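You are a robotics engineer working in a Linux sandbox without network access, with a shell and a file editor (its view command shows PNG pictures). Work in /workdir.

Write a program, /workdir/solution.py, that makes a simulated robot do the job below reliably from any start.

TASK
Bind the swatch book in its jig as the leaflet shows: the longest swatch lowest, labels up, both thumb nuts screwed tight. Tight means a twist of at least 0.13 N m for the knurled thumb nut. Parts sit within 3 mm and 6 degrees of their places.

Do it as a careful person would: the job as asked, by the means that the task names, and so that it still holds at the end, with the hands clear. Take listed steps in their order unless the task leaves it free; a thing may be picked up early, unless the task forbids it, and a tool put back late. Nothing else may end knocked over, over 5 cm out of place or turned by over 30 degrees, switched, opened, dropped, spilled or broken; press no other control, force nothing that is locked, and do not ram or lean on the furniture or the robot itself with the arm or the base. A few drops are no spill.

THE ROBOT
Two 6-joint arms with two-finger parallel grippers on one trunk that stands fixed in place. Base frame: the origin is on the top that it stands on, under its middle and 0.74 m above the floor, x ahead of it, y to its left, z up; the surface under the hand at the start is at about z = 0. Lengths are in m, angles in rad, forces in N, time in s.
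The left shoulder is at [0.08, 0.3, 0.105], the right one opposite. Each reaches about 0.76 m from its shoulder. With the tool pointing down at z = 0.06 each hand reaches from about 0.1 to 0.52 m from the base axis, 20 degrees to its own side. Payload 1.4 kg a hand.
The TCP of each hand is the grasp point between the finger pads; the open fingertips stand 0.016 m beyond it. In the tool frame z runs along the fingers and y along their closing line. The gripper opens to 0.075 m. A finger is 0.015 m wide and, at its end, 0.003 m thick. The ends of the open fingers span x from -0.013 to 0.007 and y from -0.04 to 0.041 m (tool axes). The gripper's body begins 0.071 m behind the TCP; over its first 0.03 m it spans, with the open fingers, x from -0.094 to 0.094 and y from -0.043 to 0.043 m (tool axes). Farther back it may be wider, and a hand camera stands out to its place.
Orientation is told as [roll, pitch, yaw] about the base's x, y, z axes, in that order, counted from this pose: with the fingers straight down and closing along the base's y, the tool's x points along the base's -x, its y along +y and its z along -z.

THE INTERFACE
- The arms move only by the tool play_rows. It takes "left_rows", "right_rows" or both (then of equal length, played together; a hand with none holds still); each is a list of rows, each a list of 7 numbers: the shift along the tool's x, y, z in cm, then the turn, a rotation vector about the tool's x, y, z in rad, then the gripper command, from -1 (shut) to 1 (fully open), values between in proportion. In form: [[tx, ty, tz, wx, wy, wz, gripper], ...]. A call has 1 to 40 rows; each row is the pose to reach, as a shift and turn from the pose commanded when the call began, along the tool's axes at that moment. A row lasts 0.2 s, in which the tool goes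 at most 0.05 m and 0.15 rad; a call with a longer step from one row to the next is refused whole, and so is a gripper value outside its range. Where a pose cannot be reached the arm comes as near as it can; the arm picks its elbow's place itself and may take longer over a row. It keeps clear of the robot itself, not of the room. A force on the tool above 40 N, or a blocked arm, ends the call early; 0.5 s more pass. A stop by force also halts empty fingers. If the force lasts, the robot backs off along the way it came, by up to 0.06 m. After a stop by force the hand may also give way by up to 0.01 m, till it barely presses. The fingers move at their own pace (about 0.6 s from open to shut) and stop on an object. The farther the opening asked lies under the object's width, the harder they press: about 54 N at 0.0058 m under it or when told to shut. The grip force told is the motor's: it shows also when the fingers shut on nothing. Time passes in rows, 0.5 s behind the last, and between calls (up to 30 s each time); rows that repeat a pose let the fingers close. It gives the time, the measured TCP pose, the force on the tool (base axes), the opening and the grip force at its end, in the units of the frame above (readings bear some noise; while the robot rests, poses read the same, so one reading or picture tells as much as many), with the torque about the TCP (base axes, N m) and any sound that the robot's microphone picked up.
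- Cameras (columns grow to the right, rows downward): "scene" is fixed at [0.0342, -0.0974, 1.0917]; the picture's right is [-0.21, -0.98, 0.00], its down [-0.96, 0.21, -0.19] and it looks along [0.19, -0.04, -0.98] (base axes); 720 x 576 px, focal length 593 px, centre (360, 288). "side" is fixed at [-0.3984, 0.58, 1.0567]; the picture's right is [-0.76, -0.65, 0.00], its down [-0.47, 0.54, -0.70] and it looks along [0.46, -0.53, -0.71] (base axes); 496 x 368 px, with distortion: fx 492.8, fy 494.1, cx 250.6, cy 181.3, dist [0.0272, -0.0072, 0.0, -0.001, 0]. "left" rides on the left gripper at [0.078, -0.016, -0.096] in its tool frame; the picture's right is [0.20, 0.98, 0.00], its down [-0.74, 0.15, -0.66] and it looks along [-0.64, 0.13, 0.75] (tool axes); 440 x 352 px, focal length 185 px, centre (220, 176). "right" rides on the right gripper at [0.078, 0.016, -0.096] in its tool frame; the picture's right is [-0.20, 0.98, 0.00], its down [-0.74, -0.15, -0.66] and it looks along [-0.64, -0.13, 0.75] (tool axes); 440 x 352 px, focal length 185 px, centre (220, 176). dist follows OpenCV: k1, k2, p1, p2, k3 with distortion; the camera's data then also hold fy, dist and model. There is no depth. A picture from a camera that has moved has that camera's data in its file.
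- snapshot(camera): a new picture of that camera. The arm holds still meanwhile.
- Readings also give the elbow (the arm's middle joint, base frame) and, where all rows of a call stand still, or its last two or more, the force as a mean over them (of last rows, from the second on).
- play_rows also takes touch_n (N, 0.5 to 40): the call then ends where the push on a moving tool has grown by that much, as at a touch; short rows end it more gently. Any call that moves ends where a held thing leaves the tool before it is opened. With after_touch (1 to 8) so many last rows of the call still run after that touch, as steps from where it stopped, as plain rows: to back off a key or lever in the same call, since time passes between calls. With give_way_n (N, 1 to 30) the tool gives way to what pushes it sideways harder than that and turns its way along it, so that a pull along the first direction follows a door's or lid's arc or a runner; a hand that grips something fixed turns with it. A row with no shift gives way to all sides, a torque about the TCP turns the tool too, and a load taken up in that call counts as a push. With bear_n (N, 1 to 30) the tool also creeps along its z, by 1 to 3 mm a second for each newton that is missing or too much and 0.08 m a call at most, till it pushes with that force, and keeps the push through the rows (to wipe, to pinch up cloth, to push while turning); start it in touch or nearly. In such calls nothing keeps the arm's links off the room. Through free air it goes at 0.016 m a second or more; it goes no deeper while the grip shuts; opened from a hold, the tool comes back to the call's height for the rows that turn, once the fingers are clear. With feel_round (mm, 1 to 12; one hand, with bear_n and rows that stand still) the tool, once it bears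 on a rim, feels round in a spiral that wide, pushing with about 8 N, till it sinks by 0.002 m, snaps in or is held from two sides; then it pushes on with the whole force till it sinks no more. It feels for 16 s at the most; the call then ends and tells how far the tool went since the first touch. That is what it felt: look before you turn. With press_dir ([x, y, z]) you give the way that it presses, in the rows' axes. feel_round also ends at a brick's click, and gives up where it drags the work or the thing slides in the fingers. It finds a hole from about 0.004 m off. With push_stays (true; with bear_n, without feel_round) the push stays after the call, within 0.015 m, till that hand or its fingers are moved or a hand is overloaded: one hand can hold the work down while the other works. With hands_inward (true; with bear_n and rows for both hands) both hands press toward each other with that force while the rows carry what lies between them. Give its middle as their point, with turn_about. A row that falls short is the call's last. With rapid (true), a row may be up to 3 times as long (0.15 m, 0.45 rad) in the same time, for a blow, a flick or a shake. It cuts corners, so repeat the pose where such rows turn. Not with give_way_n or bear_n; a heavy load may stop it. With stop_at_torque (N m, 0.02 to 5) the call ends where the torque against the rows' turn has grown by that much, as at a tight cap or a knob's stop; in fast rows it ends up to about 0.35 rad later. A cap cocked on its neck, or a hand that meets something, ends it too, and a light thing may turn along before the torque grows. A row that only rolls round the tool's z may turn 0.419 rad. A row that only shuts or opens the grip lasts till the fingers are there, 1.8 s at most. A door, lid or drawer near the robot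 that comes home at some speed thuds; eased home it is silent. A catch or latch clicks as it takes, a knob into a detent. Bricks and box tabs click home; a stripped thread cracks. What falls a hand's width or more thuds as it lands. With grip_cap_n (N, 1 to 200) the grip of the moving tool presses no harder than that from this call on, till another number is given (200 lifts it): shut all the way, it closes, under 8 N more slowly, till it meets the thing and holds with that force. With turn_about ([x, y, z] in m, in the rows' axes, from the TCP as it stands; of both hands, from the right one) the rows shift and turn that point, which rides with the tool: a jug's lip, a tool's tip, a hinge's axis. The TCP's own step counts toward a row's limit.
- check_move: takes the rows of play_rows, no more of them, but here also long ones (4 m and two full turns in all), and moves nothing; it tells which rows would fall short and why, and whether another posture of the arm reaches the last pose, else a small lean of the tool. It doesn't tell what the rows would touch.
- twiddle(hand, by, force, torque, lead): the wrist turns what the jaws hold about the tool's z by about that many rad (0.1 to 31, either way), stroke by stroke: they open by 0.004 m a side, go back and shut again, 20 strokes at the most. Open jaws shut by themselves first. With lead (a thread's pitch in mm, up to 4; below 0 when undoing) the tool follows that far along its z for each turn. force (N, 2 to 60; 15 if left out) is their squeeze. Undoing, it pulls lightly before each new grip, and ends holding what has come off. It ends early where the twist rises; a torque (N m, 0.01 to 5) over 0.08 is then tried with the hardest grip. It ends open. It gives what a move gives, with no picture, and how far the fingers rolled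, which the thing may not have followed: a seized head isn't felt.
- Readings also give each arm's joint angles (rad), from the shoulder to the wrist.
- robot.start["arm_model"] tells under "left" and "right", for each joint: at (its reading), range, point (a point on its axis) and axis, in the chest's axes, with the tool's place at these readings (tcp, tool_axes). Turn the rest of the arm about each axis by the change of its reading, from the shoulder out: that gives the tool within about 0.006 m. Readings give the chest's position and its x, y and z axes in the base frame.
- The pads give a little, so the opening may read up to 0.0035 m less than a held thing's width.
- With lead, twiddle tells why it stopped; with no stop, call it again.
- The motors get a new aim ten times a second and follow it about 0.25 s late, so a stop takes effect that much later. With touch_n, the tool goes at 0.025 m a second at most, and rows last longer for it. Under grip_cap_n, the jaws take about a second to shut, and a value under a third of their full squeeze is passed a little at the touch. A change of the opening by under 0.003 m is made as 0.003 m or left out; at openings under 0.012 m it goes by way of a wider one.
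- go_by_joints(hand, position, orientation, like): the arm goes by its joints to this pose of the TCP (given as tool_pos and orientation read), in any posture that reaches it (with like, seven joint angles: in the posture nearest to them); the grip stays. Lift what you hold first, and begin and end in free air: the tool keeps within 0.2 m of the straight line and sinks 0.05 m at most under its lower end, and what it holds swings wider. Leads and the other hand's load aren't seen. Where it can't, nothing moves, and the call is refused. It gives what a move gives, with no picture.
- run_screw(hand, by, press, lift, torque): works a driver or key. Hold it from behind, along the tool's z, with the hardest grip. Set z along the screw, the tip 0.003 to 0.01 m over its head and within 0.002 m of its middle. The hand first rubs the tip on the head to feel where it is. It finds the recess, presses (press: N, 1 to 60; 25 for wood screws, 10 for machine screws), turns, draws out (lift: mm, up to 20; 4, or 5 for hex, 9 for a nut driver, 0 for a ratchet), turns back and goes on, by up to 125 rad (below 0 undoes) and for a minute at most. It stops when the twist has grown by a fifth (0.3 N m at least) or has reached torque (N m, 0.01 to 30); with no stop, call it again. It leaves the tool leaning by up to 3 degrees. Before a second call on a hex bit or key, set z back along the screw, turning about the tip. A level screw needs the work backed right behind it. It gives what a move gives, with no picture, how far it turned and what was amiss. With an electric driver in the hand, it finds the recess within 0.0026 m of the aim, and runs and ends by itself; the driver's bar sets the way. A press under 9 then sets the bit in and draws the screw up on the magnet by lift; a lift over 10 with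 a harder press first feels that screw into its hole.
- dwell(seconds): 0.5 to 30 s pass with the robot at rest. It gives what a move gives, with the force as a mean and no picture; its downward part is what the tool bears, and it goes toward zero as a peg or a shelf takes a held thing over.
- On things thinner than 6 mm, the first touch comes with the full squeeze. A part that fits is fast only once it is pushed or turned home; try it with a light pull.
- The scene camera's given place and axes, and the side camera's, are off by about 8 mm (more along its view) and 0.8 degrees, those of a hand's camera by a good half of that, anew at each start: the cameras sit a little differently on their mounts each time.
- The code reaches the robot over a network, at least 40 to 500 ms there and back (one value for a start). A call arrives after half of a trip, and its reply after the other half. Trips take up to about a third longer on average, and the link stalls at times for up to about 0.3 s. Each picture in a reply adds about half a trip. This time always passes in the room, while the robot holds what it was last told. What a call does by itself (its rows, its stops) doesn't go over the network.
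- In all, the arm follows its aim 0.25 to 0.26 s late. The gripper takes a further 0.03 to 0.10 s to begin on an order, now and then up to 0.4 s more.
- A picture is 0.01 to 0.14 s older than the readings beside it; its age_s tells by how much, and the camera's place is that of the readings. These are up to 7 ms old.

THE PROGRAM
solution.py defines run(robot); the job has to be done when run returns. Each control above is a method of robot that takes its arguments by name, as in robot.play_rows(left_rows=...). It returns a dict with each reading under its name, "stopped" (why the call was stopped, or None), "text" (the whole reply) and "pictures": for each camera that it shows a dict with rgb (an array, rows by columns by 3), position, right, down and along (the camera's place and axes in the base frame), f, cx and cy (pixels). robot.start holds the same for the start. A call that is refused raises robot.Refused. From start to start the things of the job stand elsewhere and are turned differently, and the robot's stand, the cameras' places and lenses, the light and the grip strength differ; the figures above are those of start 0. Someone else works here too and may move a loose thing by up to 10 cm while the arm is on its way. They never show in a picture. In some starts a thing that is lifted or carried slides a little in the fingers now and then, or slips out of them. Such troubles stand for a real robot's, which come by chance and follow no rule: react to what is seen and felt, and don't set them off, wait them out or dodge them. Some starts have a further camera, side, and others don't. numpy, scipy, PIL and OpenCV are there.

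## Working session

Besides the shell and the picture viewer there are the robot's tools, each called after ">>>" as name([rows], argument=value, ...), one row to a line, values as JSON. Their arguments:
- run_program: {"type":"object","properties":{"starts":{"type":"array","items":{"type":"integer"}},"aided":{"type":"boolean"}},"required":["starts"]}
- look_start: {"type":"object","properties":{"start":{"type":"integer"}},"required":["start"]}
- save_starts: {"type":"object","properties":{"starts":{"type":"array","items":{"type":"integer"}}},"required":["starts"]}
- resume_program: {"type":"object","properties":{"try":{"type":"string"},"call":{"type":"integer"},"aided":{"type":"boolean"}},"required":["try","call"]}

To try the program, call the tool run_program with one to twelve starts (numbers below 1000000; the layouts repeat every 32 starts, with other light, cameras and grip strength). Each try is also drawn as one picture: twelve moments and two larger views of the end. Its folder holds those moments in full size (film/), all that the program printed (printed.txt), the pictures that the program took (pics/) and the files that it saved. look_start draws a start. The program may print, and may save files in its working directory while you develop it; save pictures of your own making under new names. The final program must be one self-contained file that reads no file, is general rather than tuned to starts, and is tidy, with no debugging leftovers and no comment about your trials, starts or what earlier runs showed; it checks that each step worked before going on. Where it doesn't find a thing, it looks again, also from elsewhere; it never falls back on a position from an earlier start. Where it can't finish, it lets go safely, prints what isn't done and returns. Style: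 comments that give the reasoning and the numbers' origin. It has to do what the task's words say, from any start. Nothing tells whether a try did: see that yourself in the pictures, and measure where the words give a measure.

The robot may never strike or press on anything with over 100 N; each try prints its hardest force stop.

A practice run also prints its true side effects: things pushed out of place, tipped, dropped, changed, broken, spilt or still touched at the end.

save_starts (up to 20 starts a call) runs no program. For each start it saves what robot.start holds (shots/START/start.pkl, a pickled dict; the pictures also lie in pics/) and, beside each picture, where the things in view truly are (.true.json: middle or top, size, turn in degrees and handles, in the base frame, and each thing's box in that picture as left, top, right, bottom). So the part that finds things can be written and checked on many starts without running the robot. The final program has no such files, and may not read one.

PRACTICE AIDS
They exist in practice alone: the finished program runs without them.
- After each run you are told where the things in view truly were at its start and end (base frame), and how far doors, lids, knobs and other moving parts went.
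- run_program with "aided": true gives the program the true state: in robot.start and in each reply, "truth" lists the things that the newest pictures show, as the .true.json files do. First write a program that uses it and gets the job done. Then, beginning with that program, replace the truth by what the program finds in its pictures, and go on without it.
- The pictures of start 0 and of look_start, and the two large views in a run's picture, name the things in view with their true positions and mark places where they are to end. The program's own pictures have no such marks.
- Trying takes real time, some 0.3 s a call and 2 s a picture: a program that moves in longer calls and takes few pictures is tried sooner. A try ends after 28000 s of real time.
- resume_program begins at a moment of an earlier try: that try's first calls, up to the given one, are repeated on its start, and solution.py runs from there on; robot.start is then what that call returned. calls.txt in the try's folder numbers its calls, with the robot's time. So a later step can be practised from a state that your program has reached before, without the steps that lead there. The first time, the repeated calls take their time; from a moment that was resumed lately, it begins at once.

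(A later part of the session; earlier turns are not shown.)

>>> run_program(starts=[3008,3009,3011,3014,3015,3017,3018,3025,3026,3028,3029,3031], aided=true)

```text
start 3008: the program ran to its end; ended at 1531 s after 786 calls; force stops 0; side effects: none; picture: runs/044_start3008/film.png
truly, at the start (base frame, m): back board middle [0.405, 0.19, 0.025], turned -1.0 degrees; black swatch card middle [0.18, -0.411, 0.014], turned -99.0 degrees; blue swatch card middle [0.22, 0.095, 0.014], turned -110.0 degrees; green swatch card middle [0.278, 0.255, 0.014], turned -110.0 degrees; red swatch card middle [0.206, -0.243, 0.014], turned -99.0 degrees; orange swatch card middle [0.249, 0.175, 0.014], turned -110.0 degrees; yellow swatch card middle [0.167, -0.495, 0.014], turned -99.0 degrees; pink swatch card middle [0.191, 0.015, 0.014], turned -110.0 degrees; white swatch card middle [0.391, -0.45, 0.002], turned 123.0 degrees; header card middle [0.364, -0.257, 0.014], turned -87.0 degrees; binding strip middle [0.368, -0.337, 0.014], turned -87.0 degrees; knurled thumb nut middle [0.433, -0.322, 0.007], turned -139.0 degrees; knurled thumb nut middle [0.537, -0.389, 0.007], turned -104.0 degrees; ribbed rest middle [0.365, -0.292, 0.006], turned -87.0 degrees; folded grey t-shirt middle [0.613, 0.36, 0.031], turned -3.0 degrees; folded grey t-shirt middle [0.603, 0.362, 0.01], turned -2.0 degrees
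truly, at the end (base frame, m): back board middle [0.301, -0.1, 0.035], turned -90.0 degrees; black swatch card middle [0.292, -0.099, 0.016], turned -92.0 degrees; blue swatch card middle [0.298, -0.1, 0.02], turned -91.0 degrees; green swatch card middle [0.304, -0.1, 0.024], turned -90.0 degrees; red swatch card middle [0.311, -0.099, 0.028], turned -91.0 degrees; orange swatch card middle [0.316, -0.099, 0.032], turned -91.0 degrees; yellow swatch card middle [0.323, -0.099, 0.036], turned -91.0 degrees; pink swatch card middle [0.329, -0.1, 0.04], turned -91.0 degrees; white swatch card middle [0.335, -0.1, 0.044], turned -91.0 degrees; header card middle [0.343, -0.1, 0.047], turned -91.0 degrees; binding strip middle [0.342, -0.101, 0.051], turned -91.0 degrees; knurled thumb nut middle [0.365, -0.101, 0.059], turned -37.0 degrees; knurled thumb nut middle [0.32, -0.1, 0.059], turned -51.0 degrees
The book is bound, and the thumb nuts are tight with 0.23 and 0.26 N m.
calls 786 troubles 0 []

start 3009: the program ran to its end; ended at 1489 s after 778 calls; force stops 0; side effects: none; picture: runs/044_start3009/film.png
truly, at the start (base frame, m): back board middle [0.347, 0.168, 0.025], turned -5.0 degrees; black swatch card middle [0.266, -0.323, 0.014], turned -93.0 degrees; blue swatch card middle [0.19, 0.181, 0.014], turned -99.0 degrees; green swatch card middle [0.217, 0.349, 0.014], turned -99.0 degrees; red swatch card middle [0.276, -0.154, 0.014], turned -93.0 degrees; orange swatch card middle [0.204, 0.265, 0.014], turned -99.0 degrees; yellow swatch card middle [0.261, -0.408, 0.014], turned -93.0 degrees; pink swatch card middle [0.177, 0.097, 0.014], turned -99.0 degrees; white swatch card middle [0.138, -0.096, 0.002],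 turned 19.0 degrees; header card middle [0.435, -0.173, 0.014], turned -107.0 degrees; binding strip middle [0.413, -0.25, 0.014], turned -107.0 degrees; knurled thumb nut middle [0.412, -0.427, 0.007], turned -2.0 degrees; knurled thumb nut middle [0.453, -0.414, 0.007], turned -97.0 degrees; ribbed rest middle [0.425, -0.207, 0.006], turned -107.0 degrees; ribbed rest middle [0.269, -0.279, 0.006], turned -93.0 degrees; ribbed rest middle [0.197, 0.22, 0.006], turned -99.0 degrees
truly, at the end (base frame, m): back board middle [0.301, -0.05, 0.035], turned -90.0 degrees; black swatch card middle [0.293, -0.051, 0.016], turned -90.0 degrees; blue swatch card middle [0.298, -0.051, 0.02], turned -90.0 degrees; green swatch card middle [0.304, -0.051, 0.024], turned -90.0 degrees; red swatch card middle [0.31, -0.05, 0.028], turned -90.0 degrees; orange swatch card middle [0.316, -0.051, 0.032], turned -90.0 degrees; yellow swatch card middle [0.322, -0.05, 0.036], turned -90.0 degrees; pink swatch card middle [0.328, -0.05, 0.04], turned -91.0 degrees; white swatch card middle [0.334, -0.05, 0.044], turned -91.0 degrees; header card middle [0.343, -0.05, 0.047], turned -91.0 degrees; binding strip middle [0.342, -0.05, 0.051], turned -91.0 degrees; knurled thumb nut middle [0.32, -0.05, 0.059], turned 49.0 degrees; knurled thumb nut middle [0.365, -0.051, 0.059], turned -63.0 degrees
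The book is bound, and the thumb nuts are tight with 0.23 and 0.30 N m.
calls 778 troubles 0 []

start 3011: the program ran to its end; ended at 1515 s after 794 calls; force stops 0; side effects: none; picture: runs/044_start3011/film.png
truly, at the start (base frame, m): back board middle [0.364, 0.393, 0.025], turned -21.0 degrees; black swatch card middle [0.184, -0.098, 0.014], turned -90.0 degrees; blue swatch card middle [0.195, 0.4, 0.014], turned -89.0 degrees; green swatch card middle [0.192, 0.569, 0.014], turned -89.0 degrees; red swatch card middle [0.183, 0.072, 0.014], turned -90.0 degrees; orange swatch card middle [0.193, 0.485, 0.014], turned -89.0 degrees; yellow swatch card middle [0.184, -0.183, 0.014], turned -90.0 degrees; pink swatch card middle [0.196, 0.315, 0.014], turned -89.0 degrees; white swatch card middle [0.136, -0.018, 0.012], turned 41.0 degrees; header card middle [0.393, 0.039, 0.014], turned -125.0 degrees; binding strip middle [0.346, -0.027, 0.014], turned -125.0 degrees; knurled thumb nut middle [0.413, -0.127, 0.007], turned -80.0 degrees; knurled thumb nut middle [0.29, -0.264, 0.007], turned 129.0 degrees; binding leaflet middle [0.566, 0.224, 0.133], turned -87.0 degrees; folded blue t-shirt middle [0.605, -0.26, 0.031], turned 3.0 degrees; folded blue t-shirt middle [0.603, -0.253, 0.01], turned 3.0 degrees
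truly, at the end (base frame, m): back board middle [0.301, 0.2, 0.035], turned -90.0 degrees; black swatch card middle [0.292, 0.201, 0.016], turned -92.0 degrees; blue swatch card middle [0.297, 0.2, 0.02], turned -91.0 degrees; green swatch card middle [0.303, 0.201, 0.024], turned -91.0 degrees; red swatch card middle [0.31, 0.201, 0.028], turned -91.0 degrees; orange swatch card middle [0.316, 0.2, 0.032], turned -90.0 degrees; yellow swatch card middle [0.322, 0.201, 0.036], turned -91.0 degrees; pink swatch card middle [0.328, 0.2, 0.04], turned -90.0 degrees; white swatch card middle [0.334, 0.2, 0.044], turned -90.0 degrees; header card middle [0.342, 0.2, 0.047], turned -91.0 degrees; binding strip middle [0.342, 0.2, 0.051], turned -91.0 degrees; knurled thumb nut middle [0.365, 0.199, 0.059], turned -163.0 degrees; knurled thumb nut middle [0.32, 0.2, 0.059], turned 66.0 degrees
The book is bound, and the thumb nuts are tight with 0.27 and 0.31 N m.
calls 794 troubles 0 []

start 3014: the program ran to its end; ended at 1727 s after 795 calls; force stops 0; side effects: none; picture: runs/044_start3014/film.png
truly, at the start (base frame, m): back board middle [0.403, 0.367, 0.025], turned -3.0 degrees; black swatch card middle [0.171, -0.102, 0.014], turned -92.0 degrees; blue swatch card middle [0.215, 0.413, 0.014], turned -111.0 degrees; green swatch card middle [0.275, 0.572, 0.014], turned -111.0 degrees; red swatch card middle [0.177, 0.068, 0.014], turned -92.0 degrees; orange swatch card middle [0.245, 0.492, 0.014], turned -111.0 degrees; yellow swatch card middle [0.168, -0.187, 0.014], turned -92.0 degrees; pink swatch card middle [0.184, 0.333, 0.014], turned -111.0 degrees; white swatch card middle [0.328, -0.169, 0.002], turned -110.0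 degrees; header card middle [0.411, 0.102, 0.014], turned -92.0 degrees; binding strip middle [0.408, 0.022, 0.014], turned -92.0 degrees; knurled thumb nut middle [0.457, -0.21, 0.007], turned -9.0 degrees; knurled thumb nut middle [0.372, -0.068, 0.007], turned 120.0 degrees; folded blue t-shirt middle [0.605, -0.26, 0.031], turned 3.0 degrees; folded blue t-shirt middle [0.603, -0.253, 0.01], turned 3.0 degrees; binding leaflet middle [0.586, 0.118, 0.133], turned -83.0 degrees
truly, at the end (base frame, m): back board middle [0.301, 0.2, 0.035], turned -90.0 degrees; black swatch card middle [0.291, 0.201, 0.016], turned -90.0 degrees; blue swatch card middle [0.298, 0.199, 0.02], turned -90.0 degrees; green swatch card middle [0.304, 0.201, 0.024], turned -91.0 degrees; red swatch card middle [0.31, 0.2, 0.028], turned -91.0 degrees; orange swatch card middle [0.316, 0.2, 0.032], turned -91.0 degrees; yellow swatch card middle [0.322, 0.2, 0.036], turned -91.0 degrees; pink swatch card middle [0.328, 0.2, 0.04], turned -91.0 degrees; white swatch card middle [0.334, 0.2, 0.044], turned -91.0 degrees; header card middle [0.342, 0.2, 0.047], turned -91.0 degrees; binding strip middle [0.342, 0.2, 0.051], turned -91.0 degrees; knurled thumb nut middle [0.32, 0.2, 0.059], turned -22.0 degrees; knurled thumb nut middle [0.365, 0.199, 0.059], turned 73.0 degrees; ribbed rest middle [0.229, 0.45, 0.006], turned -111.0 degrees
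The book is bound, and the thumb nuts are tight with 0.34 and 0.41 N m.
calls 795 troubles 0 []

start 3015: the program ran to its end; ended at 1360 s after 731 calls; force stops 0; side effects: none; picture: runs/044_start3015/film.png
truly, at the start (base frame, m): back board middle [0.397, 0.451, 0.025], turned 7.0 degrees; black swatch card middle [0.166, -0.082, 0.014], turned -90.0 degrees; blue swatch card middle [0.245, 0.394, 0.014], turned -88.0 degrees; green swatch card middle [0.241, 0.564, 0.014], turned -88.0 degrees; red swatch card middle [0.167, 0.088, 0.014], turned -90.0 degrees; orange swatch card middle [0.243, 0.479, 0.014], turned -88.0 degrees; yellow swatch card middle [0.166, -0.167, 0.014], turned -90.0 degrees; pink swatch card middle [0.248, 0.309, 0.014], turned -88.0 degrees; white swatch card middle [0.35, -0.226, 0.002], turned -176.0 degrees; header card middle [0.366, 0.056, 0.014], turned -121.0 degrees; binding strip middle [0.325, -0.013, 0.014], turned -121.0 degrees; knurled thumb nut middle [0.444, 0.037, 0.007], turned 107.0 degrees; knurled thumb nut middle [0.456, 0.157, 0.007], turned -98.0 degrees; binding leaflet middle [0.599, 0.209, 0.133], turned -90.0 degrees; folded blue t-shirt middle [0.605, -0.26, 0.031], turned 3.0 degrees; ribbed rest middle [0.244, 0.434, 0.006], turned -88.0 degrees
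truly, at the end (base frame, m): back board middle [0.3, 0.2, 0.035], turned -90.0 degrees; black swatch card middle [0.291, 0.201, 0.016], turned -90.0 degrees; blue swatch card middle [0.297, 0.2, 0.02], turned -90.0 degrees; green swatch card middle [0.303, 0.2, 0.024], turned -90.0 degrees; red swatch card middle [0.309, 0.2, 0.028], turned -90.0 degrees; orange swatch card middle [0.315, 0.199, 0.032], turned -90.0 degrees; yellow swatch card middle [0.321, 0.2, 0.036], turned -90.0 degrees; pink swatch card middle [0.327, 0.199, 0.04], turned -91.0 degrees; white swatch card middle [0.333, 0.199, 0.044], turned -90.0 degrees; header card middle [0.342, 0.199, 0.047], turned -91.0 degrees; binding strip middle [0.342, 0.2, 0.051], turned -91.0 degrees; knurled thumb nut middle [0.319, 0.2, 0.059], turned 34.0 degrees; knurled thumb nut middle [0.364, 0.199, 0.059], turned 166.0 degrees
The book is bound, and the thumb nuts are tight with 0.37 and 0.40 N m.
calls 731 troubles 1 []

start 3017: the program ran to its end; ended at 1989 s after 852 calls; force stops 0; side effects: none; picture: runs/044_start3017/film.png
truly, at the start (base frame, m): back board middle [0.411, 0.1, 0.025], turned -168.0 degrees; black swatch card middle [0.255, -0.378, 0.014], turned -90.0 degrees; blue swatch card middle [0.234, 0.105, 0.014], turned -101.0 degrees; green swatch card middle [0.266, 0.272, 0.014], turned -101.0 degrees; red swatch card middle [0.254, -0.208, 0.014], turned -90.0 degrees; orange swatch card middle [0.25, 0.188, 0.014], turned -101.0 degrees; yellow swatch card middle [0.256, -0.463, 0.014], turned -90.0 degrees; pink swatch card middle [0.218, 0.021, 0.014], turned -101.0 degrees; white swatch card middle [0.401, -0.413, 0.002], turned 14.0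 degrees; header card middle [0.405, -0.221, 0.014], turned -110.0 degrees; binding strip middle [0.377, -0.296, 0.014], turned -110.0 degrees; knurled thumb nut middle [0.075, -0.496, 0.007], turned -137.0 degrees; knurled thumb nut middle [0.39, -0.59, 0.007], turned -147.0 degrees; ribbed rest middle [0.392, -0.254, 0.006], turned -110.0 degrees; ribbed rest middle [0.255, -0.333, 0.006], turned -90.0 degrees; folded grey t-shirt middle [0.613, 0.36, 0.031], turned -3.0 degrees
truly, at the end (base frame, m): back board middle [0.301, -0.1, 0.035], turned -90.0 degrees; black swatch card middle [0.291, -0.1, 0.016], turned -90.0 degrees; blue swatch card middle [0.297, -0.1, 0.02], turned -90.0 degrees; green swatch card middle [0.303, -0.1, 0.024], turned -90.0 degrees; red swatch card middle [0.31, -0.1, 0.028], turned -90.0 degrees; orange swatch card middle [0.315, -0.1, 0.032], turned -90.0 degrees; yellow swatch card middle [0.321, -0.101, 0.036], turned -90.0 degrees; pink swatch card middle [0.327, -0.101, 0.04], turned -90.0 degrees; white swatch card middle [0.333, -0.1, 0.044], turned -90.0 degrees; header card middle [0.342, -0.1, 0.047], turned -92.0 degrees; binding strip middle [0.342, -0.101, 0.051], turned -91.0 degrees; knurled thumb nut middle [0.365, -0.1, 0.059], turned 13.0 degrees; knurled thumb nut middle [0.32, -0.1, 0.059], turned -94.0 degrees
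The book is bound, and the thumb nuts are tight with 0.34 and 0.28 N m.
calls 852 troubles 2 []

start 3018: the program ran to its end; ended at 1846 s after 893 calls; force stops 0; side effects: none; picture: runs/044_start3018/film.png
truly, at the start (base frame, m): back board middle [0.408, 0.46, 0.025], turned 11.0 degrees; black swatch card middle [0.243, -0.223, 0.014], turned -84.0 degrees; blue swatch card middle [0.224, 0.302, 0.014], turned -74.0 degrees; green swatch card middle [0.177, 0.466, 0.014], turned -74.0 degrees; red swatch card middle [0.226, -0.054, 0.014], turned -84.0 degrees; orange swatch card middle [0.2, 0.384, 0.014], turned -74.0 degrees; yellow swatch card middle [0.251, -0.308, 0.014], turned -84.0 degrees; pink swatch card middle [0.247, 0.22, 0.014], turned -74.0 degrees; white swatch card middle [0.299, 0.077, 0.012], turned -174.0 degrees; header card middle [0.41, -0.035, 0.014], turned -86.0 degrees; binding strip middle [0.416, -0.115, 0.014], turned -86.0 degrees; knurled thumb nut middle [0.433, -0.222, 0.007], turned 30.0 degrees; knurled thumb nut middle [0.463, -0.317, 0.007], turned -86.0 degrees; binding leaflet middle [0.576, 0.176, 0.133], turned -91.0 degrees; ribbed rest middle [0.213, 0.341, 0.006], turned -74.0 degrees; ribbed rest middle [0.238, -0.178, 0.006], turned -84.0 degrees
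truly, at the end (base frame, m): back board middle [0.301, 0.1, 0.035], turned -90.0 degrees; black swatch card middle [0.291, 0.099, 0.016], turned -90.0 degrees; blue swatch card middle [0.297, 0.1, 0.02], turned -91.0 degrees; green swatch card middle [0.304, 0.099, 0.024], turned -90.0 degrees; red swatch card middle [0.309, 0.1, 0.028], turned -91.0 degrees; orange swatch card middle [0.315, 0.1, 0.032], turned -91.0 degrees; yellow swatch card middle [0.322, 0.099, 0.036], turned -90.0 degrees; pink swatch card middle [0.327, 0.1, 0.04], turned -90.0 degrees; white swatch card middle [0.334, 0.1, 0.044], turned -91.0 degrees; header card middle [0.342, 0.1, 0.047], turned -91.0 degrees; binding strip middle [0.342, 0.1, 0.051], turned -91.0 degrees; knurled thumb nut middle [0.32, 0.1, 0.059], turned -27.0 degrees; knurled thumb nut middle [0.365, 0.1, 0.059], turned -120.0 degrees
The book is bound, and the thumb nuts are tight with 0.33 and 0.34 N m.
calls 893 troubles 1 []

start 3025: the program ran to its end; ended at 2120 s after 968 calls; force stops 0; side effects: none; picture: runs/044_start3025/film.png
truly, at the start (base frame, m): back board middle [0.424, 0.477, 0.025], turned 5.0 degrees; black swatch card middle [0.19, -0.082, 0.014], turned -95.0 degrees; blue swatch card middle [0.221, 0.436, 0.014], turned -89.0 degrees; green swatch card middle [0.217, 0.605, 0.014], turned -89.0 degrees; red swatch card middle [0.205, 0.088, 0.014], turned -95.0 degrees; orange swatch card middle [0.219, 0.521, 0.014], turned -89.0 degrees; yellow swatch card middle [0.183, -0.166, 0.014], turned -95.0 degrees; pink swatch card middle [0.223, 0.351, 0.014], turned -89.0 degrees; white swatch card middle [0.354, -0.185, 0.002], turned 14.0 degrees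; header card middle [0.327, -0.002, 0.014], turned -90.0 degrees; binding strip middle [0.328, -0.082, 0.014], turned -90.0 degrees; knurled thumb nut middle [0.521, -0.032, 0.007], turned -163.0 degrees; knurled thumb nut middle [0.461, -0.193, 0.007], turned 176.0 degrees; binding leaflet middle [0.596, 0.249, 0.133], turned -92.0 degrees; folded blue t-shirt middle [0.605, -0.26, 0.031], turned 3.0 degrees; folded blue t-shirt middle [0.603, -0.253, 0.01], turned 3.0 degrees
truly, at the end (base frame, m): back board middle [0.301, 0.2, 0.035], turned -90.0 degrees; black swatch card middle [0.292, 0.199, 0.016], turned -90.0 degrees; blue swatch card middle [0.297, 0.201, 0.02], turned -90.0 degrees; green swatch card middle [0.304, 0.199, 0.024], turned -90.0 degrees; red swatch card middle [0.31, 0.199, 0.028], turned -90.0 degrees; orange swatch card middle [0.316, 0.199, 0.032], turned -90.0 degrees; yellow swatch card middle [0.322, 0.2, 0.036], turned -91.0 degrees; pink swatch card middle [0.327, 0.2, 0.04], turned -91.0 degrees; white swatch card middle [0.333, 0.2, 0.044], turned -91.0 degrees; header card middle [0.343, 0.199, 0.047], turned -91.0 degrees; binding strip middle [0.342, 0.2, 0.051], turned -91.0 degrees; knurled thumb nut middle [0.32, 0.2, 0.059], turned 89.0 degrees; knurled thumb nut middle [0.365, 0.199, 0.059], turned -117.0 degrees
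The book is bound, and the thumb nuts are tight with 0.23 and 0.33 N m.
calls 968 troubles 1 []

start 3026: the program ran to its end; ended at 1514 s after 761 calls; force stops 0; side effects: none; picture: runs/044_start3026/film.png
truly, at the start (base frame, m): back board middle [0.397, 0.096, 0.025], turned -18.0 degrees; black swatch card middle [0.236, -0.515, 0.014], turned -96.0 degrees; blue swatch card middle [0.166, -0.014, 0.014], turned -79.0 degrees; green swatch card middle [0.133, 0.153, 0.014], turned -79.0 degrees; red swatch card middle [0.253, -0.346, 0.014], turned -96.0 degrees; orange swatch card middle [0.149, 0.069, 0.014], turned -79.0 degrees; yellow swatch card middle [0.227, -0.6, 0.014], turned -96.0 degrees; pink swatch card middle [0.183, -0.097, 0.014], turned -79.0 degrees; white swatch card middle [0.297, -0.169, 0.012], turned -46.0 degrees; header card middle [0.396, -0.348, 0.014], turned -78.0 degrees; binding strip middle [0.413, -0.426, 0.014], turned -78.0 degrees; knurled thumb nut middle [0.255, -0.264, 0.007], turned -13.0 degrees; knurled thumb nut middle [0.427, -0.538, 0.007], turned -22.0 degrees; ribbed rest middle [0.404, -0.382, 0.006], turned -78.0 degrees; binding leaflet middle [0.605, -0.208, 0.133], turned -92.0 degrees; folded grey t-shirt middle [0.613, 0.26, 0.031], turned -3.0 degrees
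truly, at the end (base frame, m): back board middle [0.301, -0.2, 0.035], turned -90.0 degrees; black swatch card middle [0.292, -0.2, 0.016], turned -90.0 degrees; blue swatch card middle [0.298, -0.2, 0.02], turned -91.0 degrees; green swatch card middle [0.305, -0.2, 0.024], turned -91.0 degrees; red swatch card middle [0.31, -0.199, 0.028], turned -91.0 degrees; orange swatch card middle [0.317, -0.199, 0.032], turned -91.0 degrees; yellow swatch card middle [0.322, -0.199, 0.036], turned -91.0 degrees; pink swatch card middle [0.328, -0.201, 0.04], turned -90.0 degrees; white swatch card middle [0.334, -0.2, 0.044], turned -91.0 degrees; header card middle [0.343, -0.201, 0.047], turned -91.0 degrees; binding strip middle [0.342, -0.2, 0.051], turned -91.0 degrees; knurled thumb nut middle [0.365, -0.201, 0.059], turned -80.0 degrees; knurled thumb nut middle [0.32, -0.2, 0.059], turned 1.0 degrees
The book is bound, and the thumb nuts are tight with 0.22 and 0.29 N m.
calls 761 troubles 1 []

start 3028: the program ran to its end; ended at 1692 s after 810 calls; force stops 0; side effects: none; picture: runs/044_start3028/film.png
truly, at the start (base frame, m): back board middle [0.384, 0.283, 0.025], turned 179.0 degrees; black swatch card middle [0.233, -0.376, 0.014], turned -89.0 degrees; blue swatch card middle [0.254, 0.169, 0.014], turned -80.0 degrees; green swatch card middle [0.224, 0.337, 0.014], turned -80.0 degrees; red swatch card middle [0.229, -0.206, 0.014], turned -89.0 degrees; orange swatch card middle [0.239, 0.253, 0.014], turned -80.0 degrees; yellow swatch card middle [0.235, -0.461, 0.014], turned -89.0 degrees; pink swatch card middle [0.269, 0.086, 0.014], turned -80.0 degrees; white swatch card middle [0.304, -0.081, 0.012], turned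 -75.0 degrees; header card middle [0.359, -0.192, 0.014], turned -96.0 degrees; binding strip middle [0.351, -0.272, 0.014], turned -96.0 degrees; knurled thumb nut middle [0.355, -0.449, 0.007], turned 130.0 degrees; knurled thumb nut middle [0.382, -0.113, 0.007], turned 63.0 degrees; ribbed rest middle [0.355, -0.227, 0.006], turned -96.0 degrees; ribbed rest middle [0.232, -0.331, 0.006], turned -89.0 degrees; ribbed rest middle [0.247, 0.209, 0.006], turned -80.0 degrees
truly, at the end (base frame, m): back board middle [0.301, -0.05, 0.035], turned -90.0 degrees; black swatch card middle [0.291, -0.05, 0.016], turned -90.0 degrees; blue swatch card middle [0.297, -0.049, 0.02], turned -91.0 degrees; green swatch card middle [0.303, -0.05, 0.024], turned -91.0 degrees; red swatch card middle [0.31, -0.051, 0.028], turned -90.0 degrees; orange swatch card middle [0.315, -0.049, 0.032], turned -91.0 degrees; yellow swatch card middle [0.322, -0.05, 0.036], turned -91.0 degrees; pink swatch card middle [0.327, -0.05, 0.04], turned -90.0 degrees; white swatch card middle [0.333, -0.05, 0.044], turned -90.0 degrees; header card middle [0.342, -0.05, 0.047], turned -90.0 degrees; binding strip middle [0.342, -0.05, 0.051], turned -90.0 degrees; knurled thumb nut middle [0.32, -0.05, 0.059], turned -177.0 degrees; knurled thumb nut middle [0.365, -0.051, 0.059], turned -174.0 degrees
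The book is bound, and the thumb nuts are tight with 0.23 and 0.37 N m.
calls 810 troubles 2 []

start 3029: the program ran to its end; ended at 1478 s after 749 calls; force stops 0; side effects: none; picture: runs/044_start3029/film.png
truly, at the start (base frame, m): back board middle [0.398, -0.014, 0.025], turned -3.0 degrees; black swatch card middle [0.19, -0.508, 0.014], turned -97.0 degrees; blue swatch card middle [0.16, -0.002, 0.014], turned -110.0 degrees; green swatch card middle [0.22, 0.158, 0.014], turned -110.0 degrees; red swatch card middle [0.209, -0.339, 0.014], turned -97.0 degrees; orange swatch card middle [0.19, 0.078, 0.014], turned -110.0 degrees; yellow swatch card middle [0.18, -0.593, 0.014], turned -97.0 degrees; pink swatch card middle [0.131, -0.081, 0.014], turned -110.0 degrees; white swatch card middle [0.368, -0.543, 0.002], turned -12.0 degrees; header card middle [0.41, -0.334, 0.014], turned -104.0 degrees; binding strip middle [0.391, -0.412, 0.014], turned -104.0 degrees; knurled thumb nut middle [0.282, -0.679, 0.007], turned 136.0 degrees; knurled thumb nut middle [0.461, -0.562, 0.007], turned 89.0 degrees; ribbed rest middle [0.402, -0.368, 0.006], turned -104.0 degrees; binding leaflet middle [0.578, -0.273, 0.133], turned -89.0 degrees; folded grey t-shirt middle [0.613, 0.26, 0.031], turned -3.0 degrees
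truly, at the end (base frame, m): back board middle [0.301, -0.2, 0.035], turned -90.0 degrees; black swatch card middle [0.291, -0.199, 0.016], turned -90.0 degrees; blue swatch card middle [0.298, -0.2, 0.02], turned -91.0 degrees; green swatch card middle [0.305, -0.2, 0.024], turned -90.0 degrees; red swatch card middle [0.311, -0.199, 0.028], turned -91.0 degrees; orange swatch card middle [0.316, -0.2, 0.032], turned -90.0 degrees; yellow swatch card middle [0.323, -0.2, 0.036], turned -90.0 degrees; pink swatch card middle [0.328, -0.2, 0.04], turned -90.0 degrees; white swatch card middle [0.334, -0.2, 0.044], turned -91.0 degrees; header card middle [0.342, -0.2, 0.047], turned -91.0 degrees; binding strip middle [0.343, -0.201, 0.051], turned -90.0 degrees; knurled thumb nut middle [0.32, -0.2, 0.059], turned 172.0 degrees; knurled thumb nut middle [0.365, -0.201, 0.059], turned 55.0 degrees; ribbed rest middle [0.195, -0.463, 0.006], turned -96.0 degrees
The book is bound, and the thumb nuts are tight with 0.25 and 0.45 N m.
calls 749 troubles 0 []

start 3031: the program ran to its end; ended at 2057 s after 1123 calls; force stops 0; side effects: none; picture: runs/044_start3031/film.png
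truly, at the start (base frame, m): back board middle [0.42, 0.339, 0.025], turned 13.0 degrees; black swatch card middle [0.248, -0.309, 0.014], turned -91.0 degrees; blue swatch card middle [0.249, 0.238, 0.014], turned -95.0 degrees; green swatch card middle [0.263, 0.408, 0.014], turned -95.0 degrees; red swatch card middle [0.249, -0.139, 0.014], turned -91.0 degrees; orange swatch card middle [0.256, 0.323, 0.014], turned -95.0 degrees; yellow swatch card middle [0.247, -0.394, 0.014], turned -91.0 degrees; pink swatch card middle [0.241, 0.154, 0.014], turned -95.0 degrees; white swatch card middle [0.383, -0.129, 0.017], turned 102.0 degrees; header card middle [0.4, -0.13, 0.014], turned -90.0 degrees; binding strip middle [0.4, -0.21, 0.014], turned -90.0 degrees; knurled thumb nut middle [0.138, -0.213, 0.007], turned -91.0 degrees; knurled thumb nut middle [0.474, -0.259, 0.007], turned -58.0 degrees; ribbed rest middle [0.4, -0.165, 0.006], turned -90.0 degrees; ribbed rest middle [0.252, 0.278, 0.006], turned -95.0 degrees; ribbed rest middle [0.248, -0.264, 0.006], turned -91.0 degrees
truly, at the end (base frame, m): back board middle [0.301, 0.0, 0.035], turned -90.0 degrees; black swatch card middle [0.292, 0.0, 0.016], turned -90.0 degrees; blue swatch card middle [0.297, 0.0, 0.02], turned -90.0 degrees; green swatch card middle [0.303, 0.0, 0.024], turned -91.0 degrees; red swatch card middle [0.309, 0.0, 0.028], turned -91.0 degrees; orange swatch card middle [0.316, 0.0, 0.032], turned -91.0 degrees; yellow swatch card middle [0.321, 0.0, 0.036], turned -91.0 degrees; pink swatch card middle [0.327, 0.001, 0.04], turned -90.0 degrees; white swatch card middle [0.333, 0.0, 0.044], turned -91.0 degrees; header card middle [0.342, 0.0, 0.047], turned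 -91.0 degrees; binding strip middle [0.341, 0.0, 0.051], turned -91.0 degrees; knurled thumb nut middle [0.365, 0.0, 0.059], turned 73.0 degrees; knurled thumb nut middle [0.32, 0.0, 0.059], turned 11.0 degrees
The book is bound, and the thumb nuts are tight with 0.47 and 0.22 N m.
calls 1123 troubles 1 []
```

```bash
cd /workdir && cp final_043.py solution.py && cmp solution.py final_043.py && cmp solution.py runs/043_start2000/solution.py && echo IDENTICAL && python -m py_compile solution.py && wc -l solution.py && grep -nE "open\(|truth|pickle|imwrite|np\.save|np\.load" solution.py | head; head -40 solution.py
```

```text
IDENTICAL
2522 solution.py
1067:    def open(self, width):
1864:                arm.open(75)
2045:        arm.open(opening_for(part))
2059:            arm.open(opening_for(part))
2144:            arm.open(opening_for(part))
2146:        arm.open(4)
2173:        arm.open(opening_for(part))
2207:        arm.open(75)
2362:            arm.open(opening_for(nut) + 3)
2385:            arm.open(opening_for(nut) + 3)
"""Binds the swatch book: back board, swatches from long to short, header card, binding strip, two thumb nuts.

The holes leave about 1 mm of play, while the arms' readings err by several millimetres and degrees. So:
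- The scene camera finds the jig and the parts, with both arms swung aside.
- A hand's camera then fits known outlines to its picture: the part as it lies, the part as it sits in the fingers,
  the jig and the posts.
- One Kalman filter takes in all these fits, and so learns the errors of the arms and cameras as the job goes on.
- Each step is checked: a grasp by the opening and a look, a placing by its depth and a look, a nut by its twist.
  After a trouble the next step is planned anew from what is seen: a part is sought again, moved aside or turned over.

Lengths are in mm and angles in rad. Poses are 4 x 4 matrices, in the base frame unless said otherwise. The sizes and
colours of the parts, the jig and the fingers are measured from camera pictures of them.
"""
from collections import namedtuple
from contextlib import suppress
from copy import copy
from math import acos, asin, atan2, cos, hypot, pi, radians, sin

import cv2
import numpy as np
from scipy.spatial.transform import Rotation


# ---------------------------------------------------------------------------------------------- poses
def rot_x(a):
    c, s = cos(a), sin(a)
    return np.array([[1, 0, 0], [0, c, -s], [0, s, c]])


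def rot_y(a):
    c, s = cos(a), sin(a)
    return np.array([[c, 0, s], [0, 1, 0], [-s, 0, c]])


def rot_z(a):
    c, s = cos(a), sin(a)
    return np.array([[c, -s, 0], [s, c, 0], [0, 0, 1]])


def rot(vector):
```

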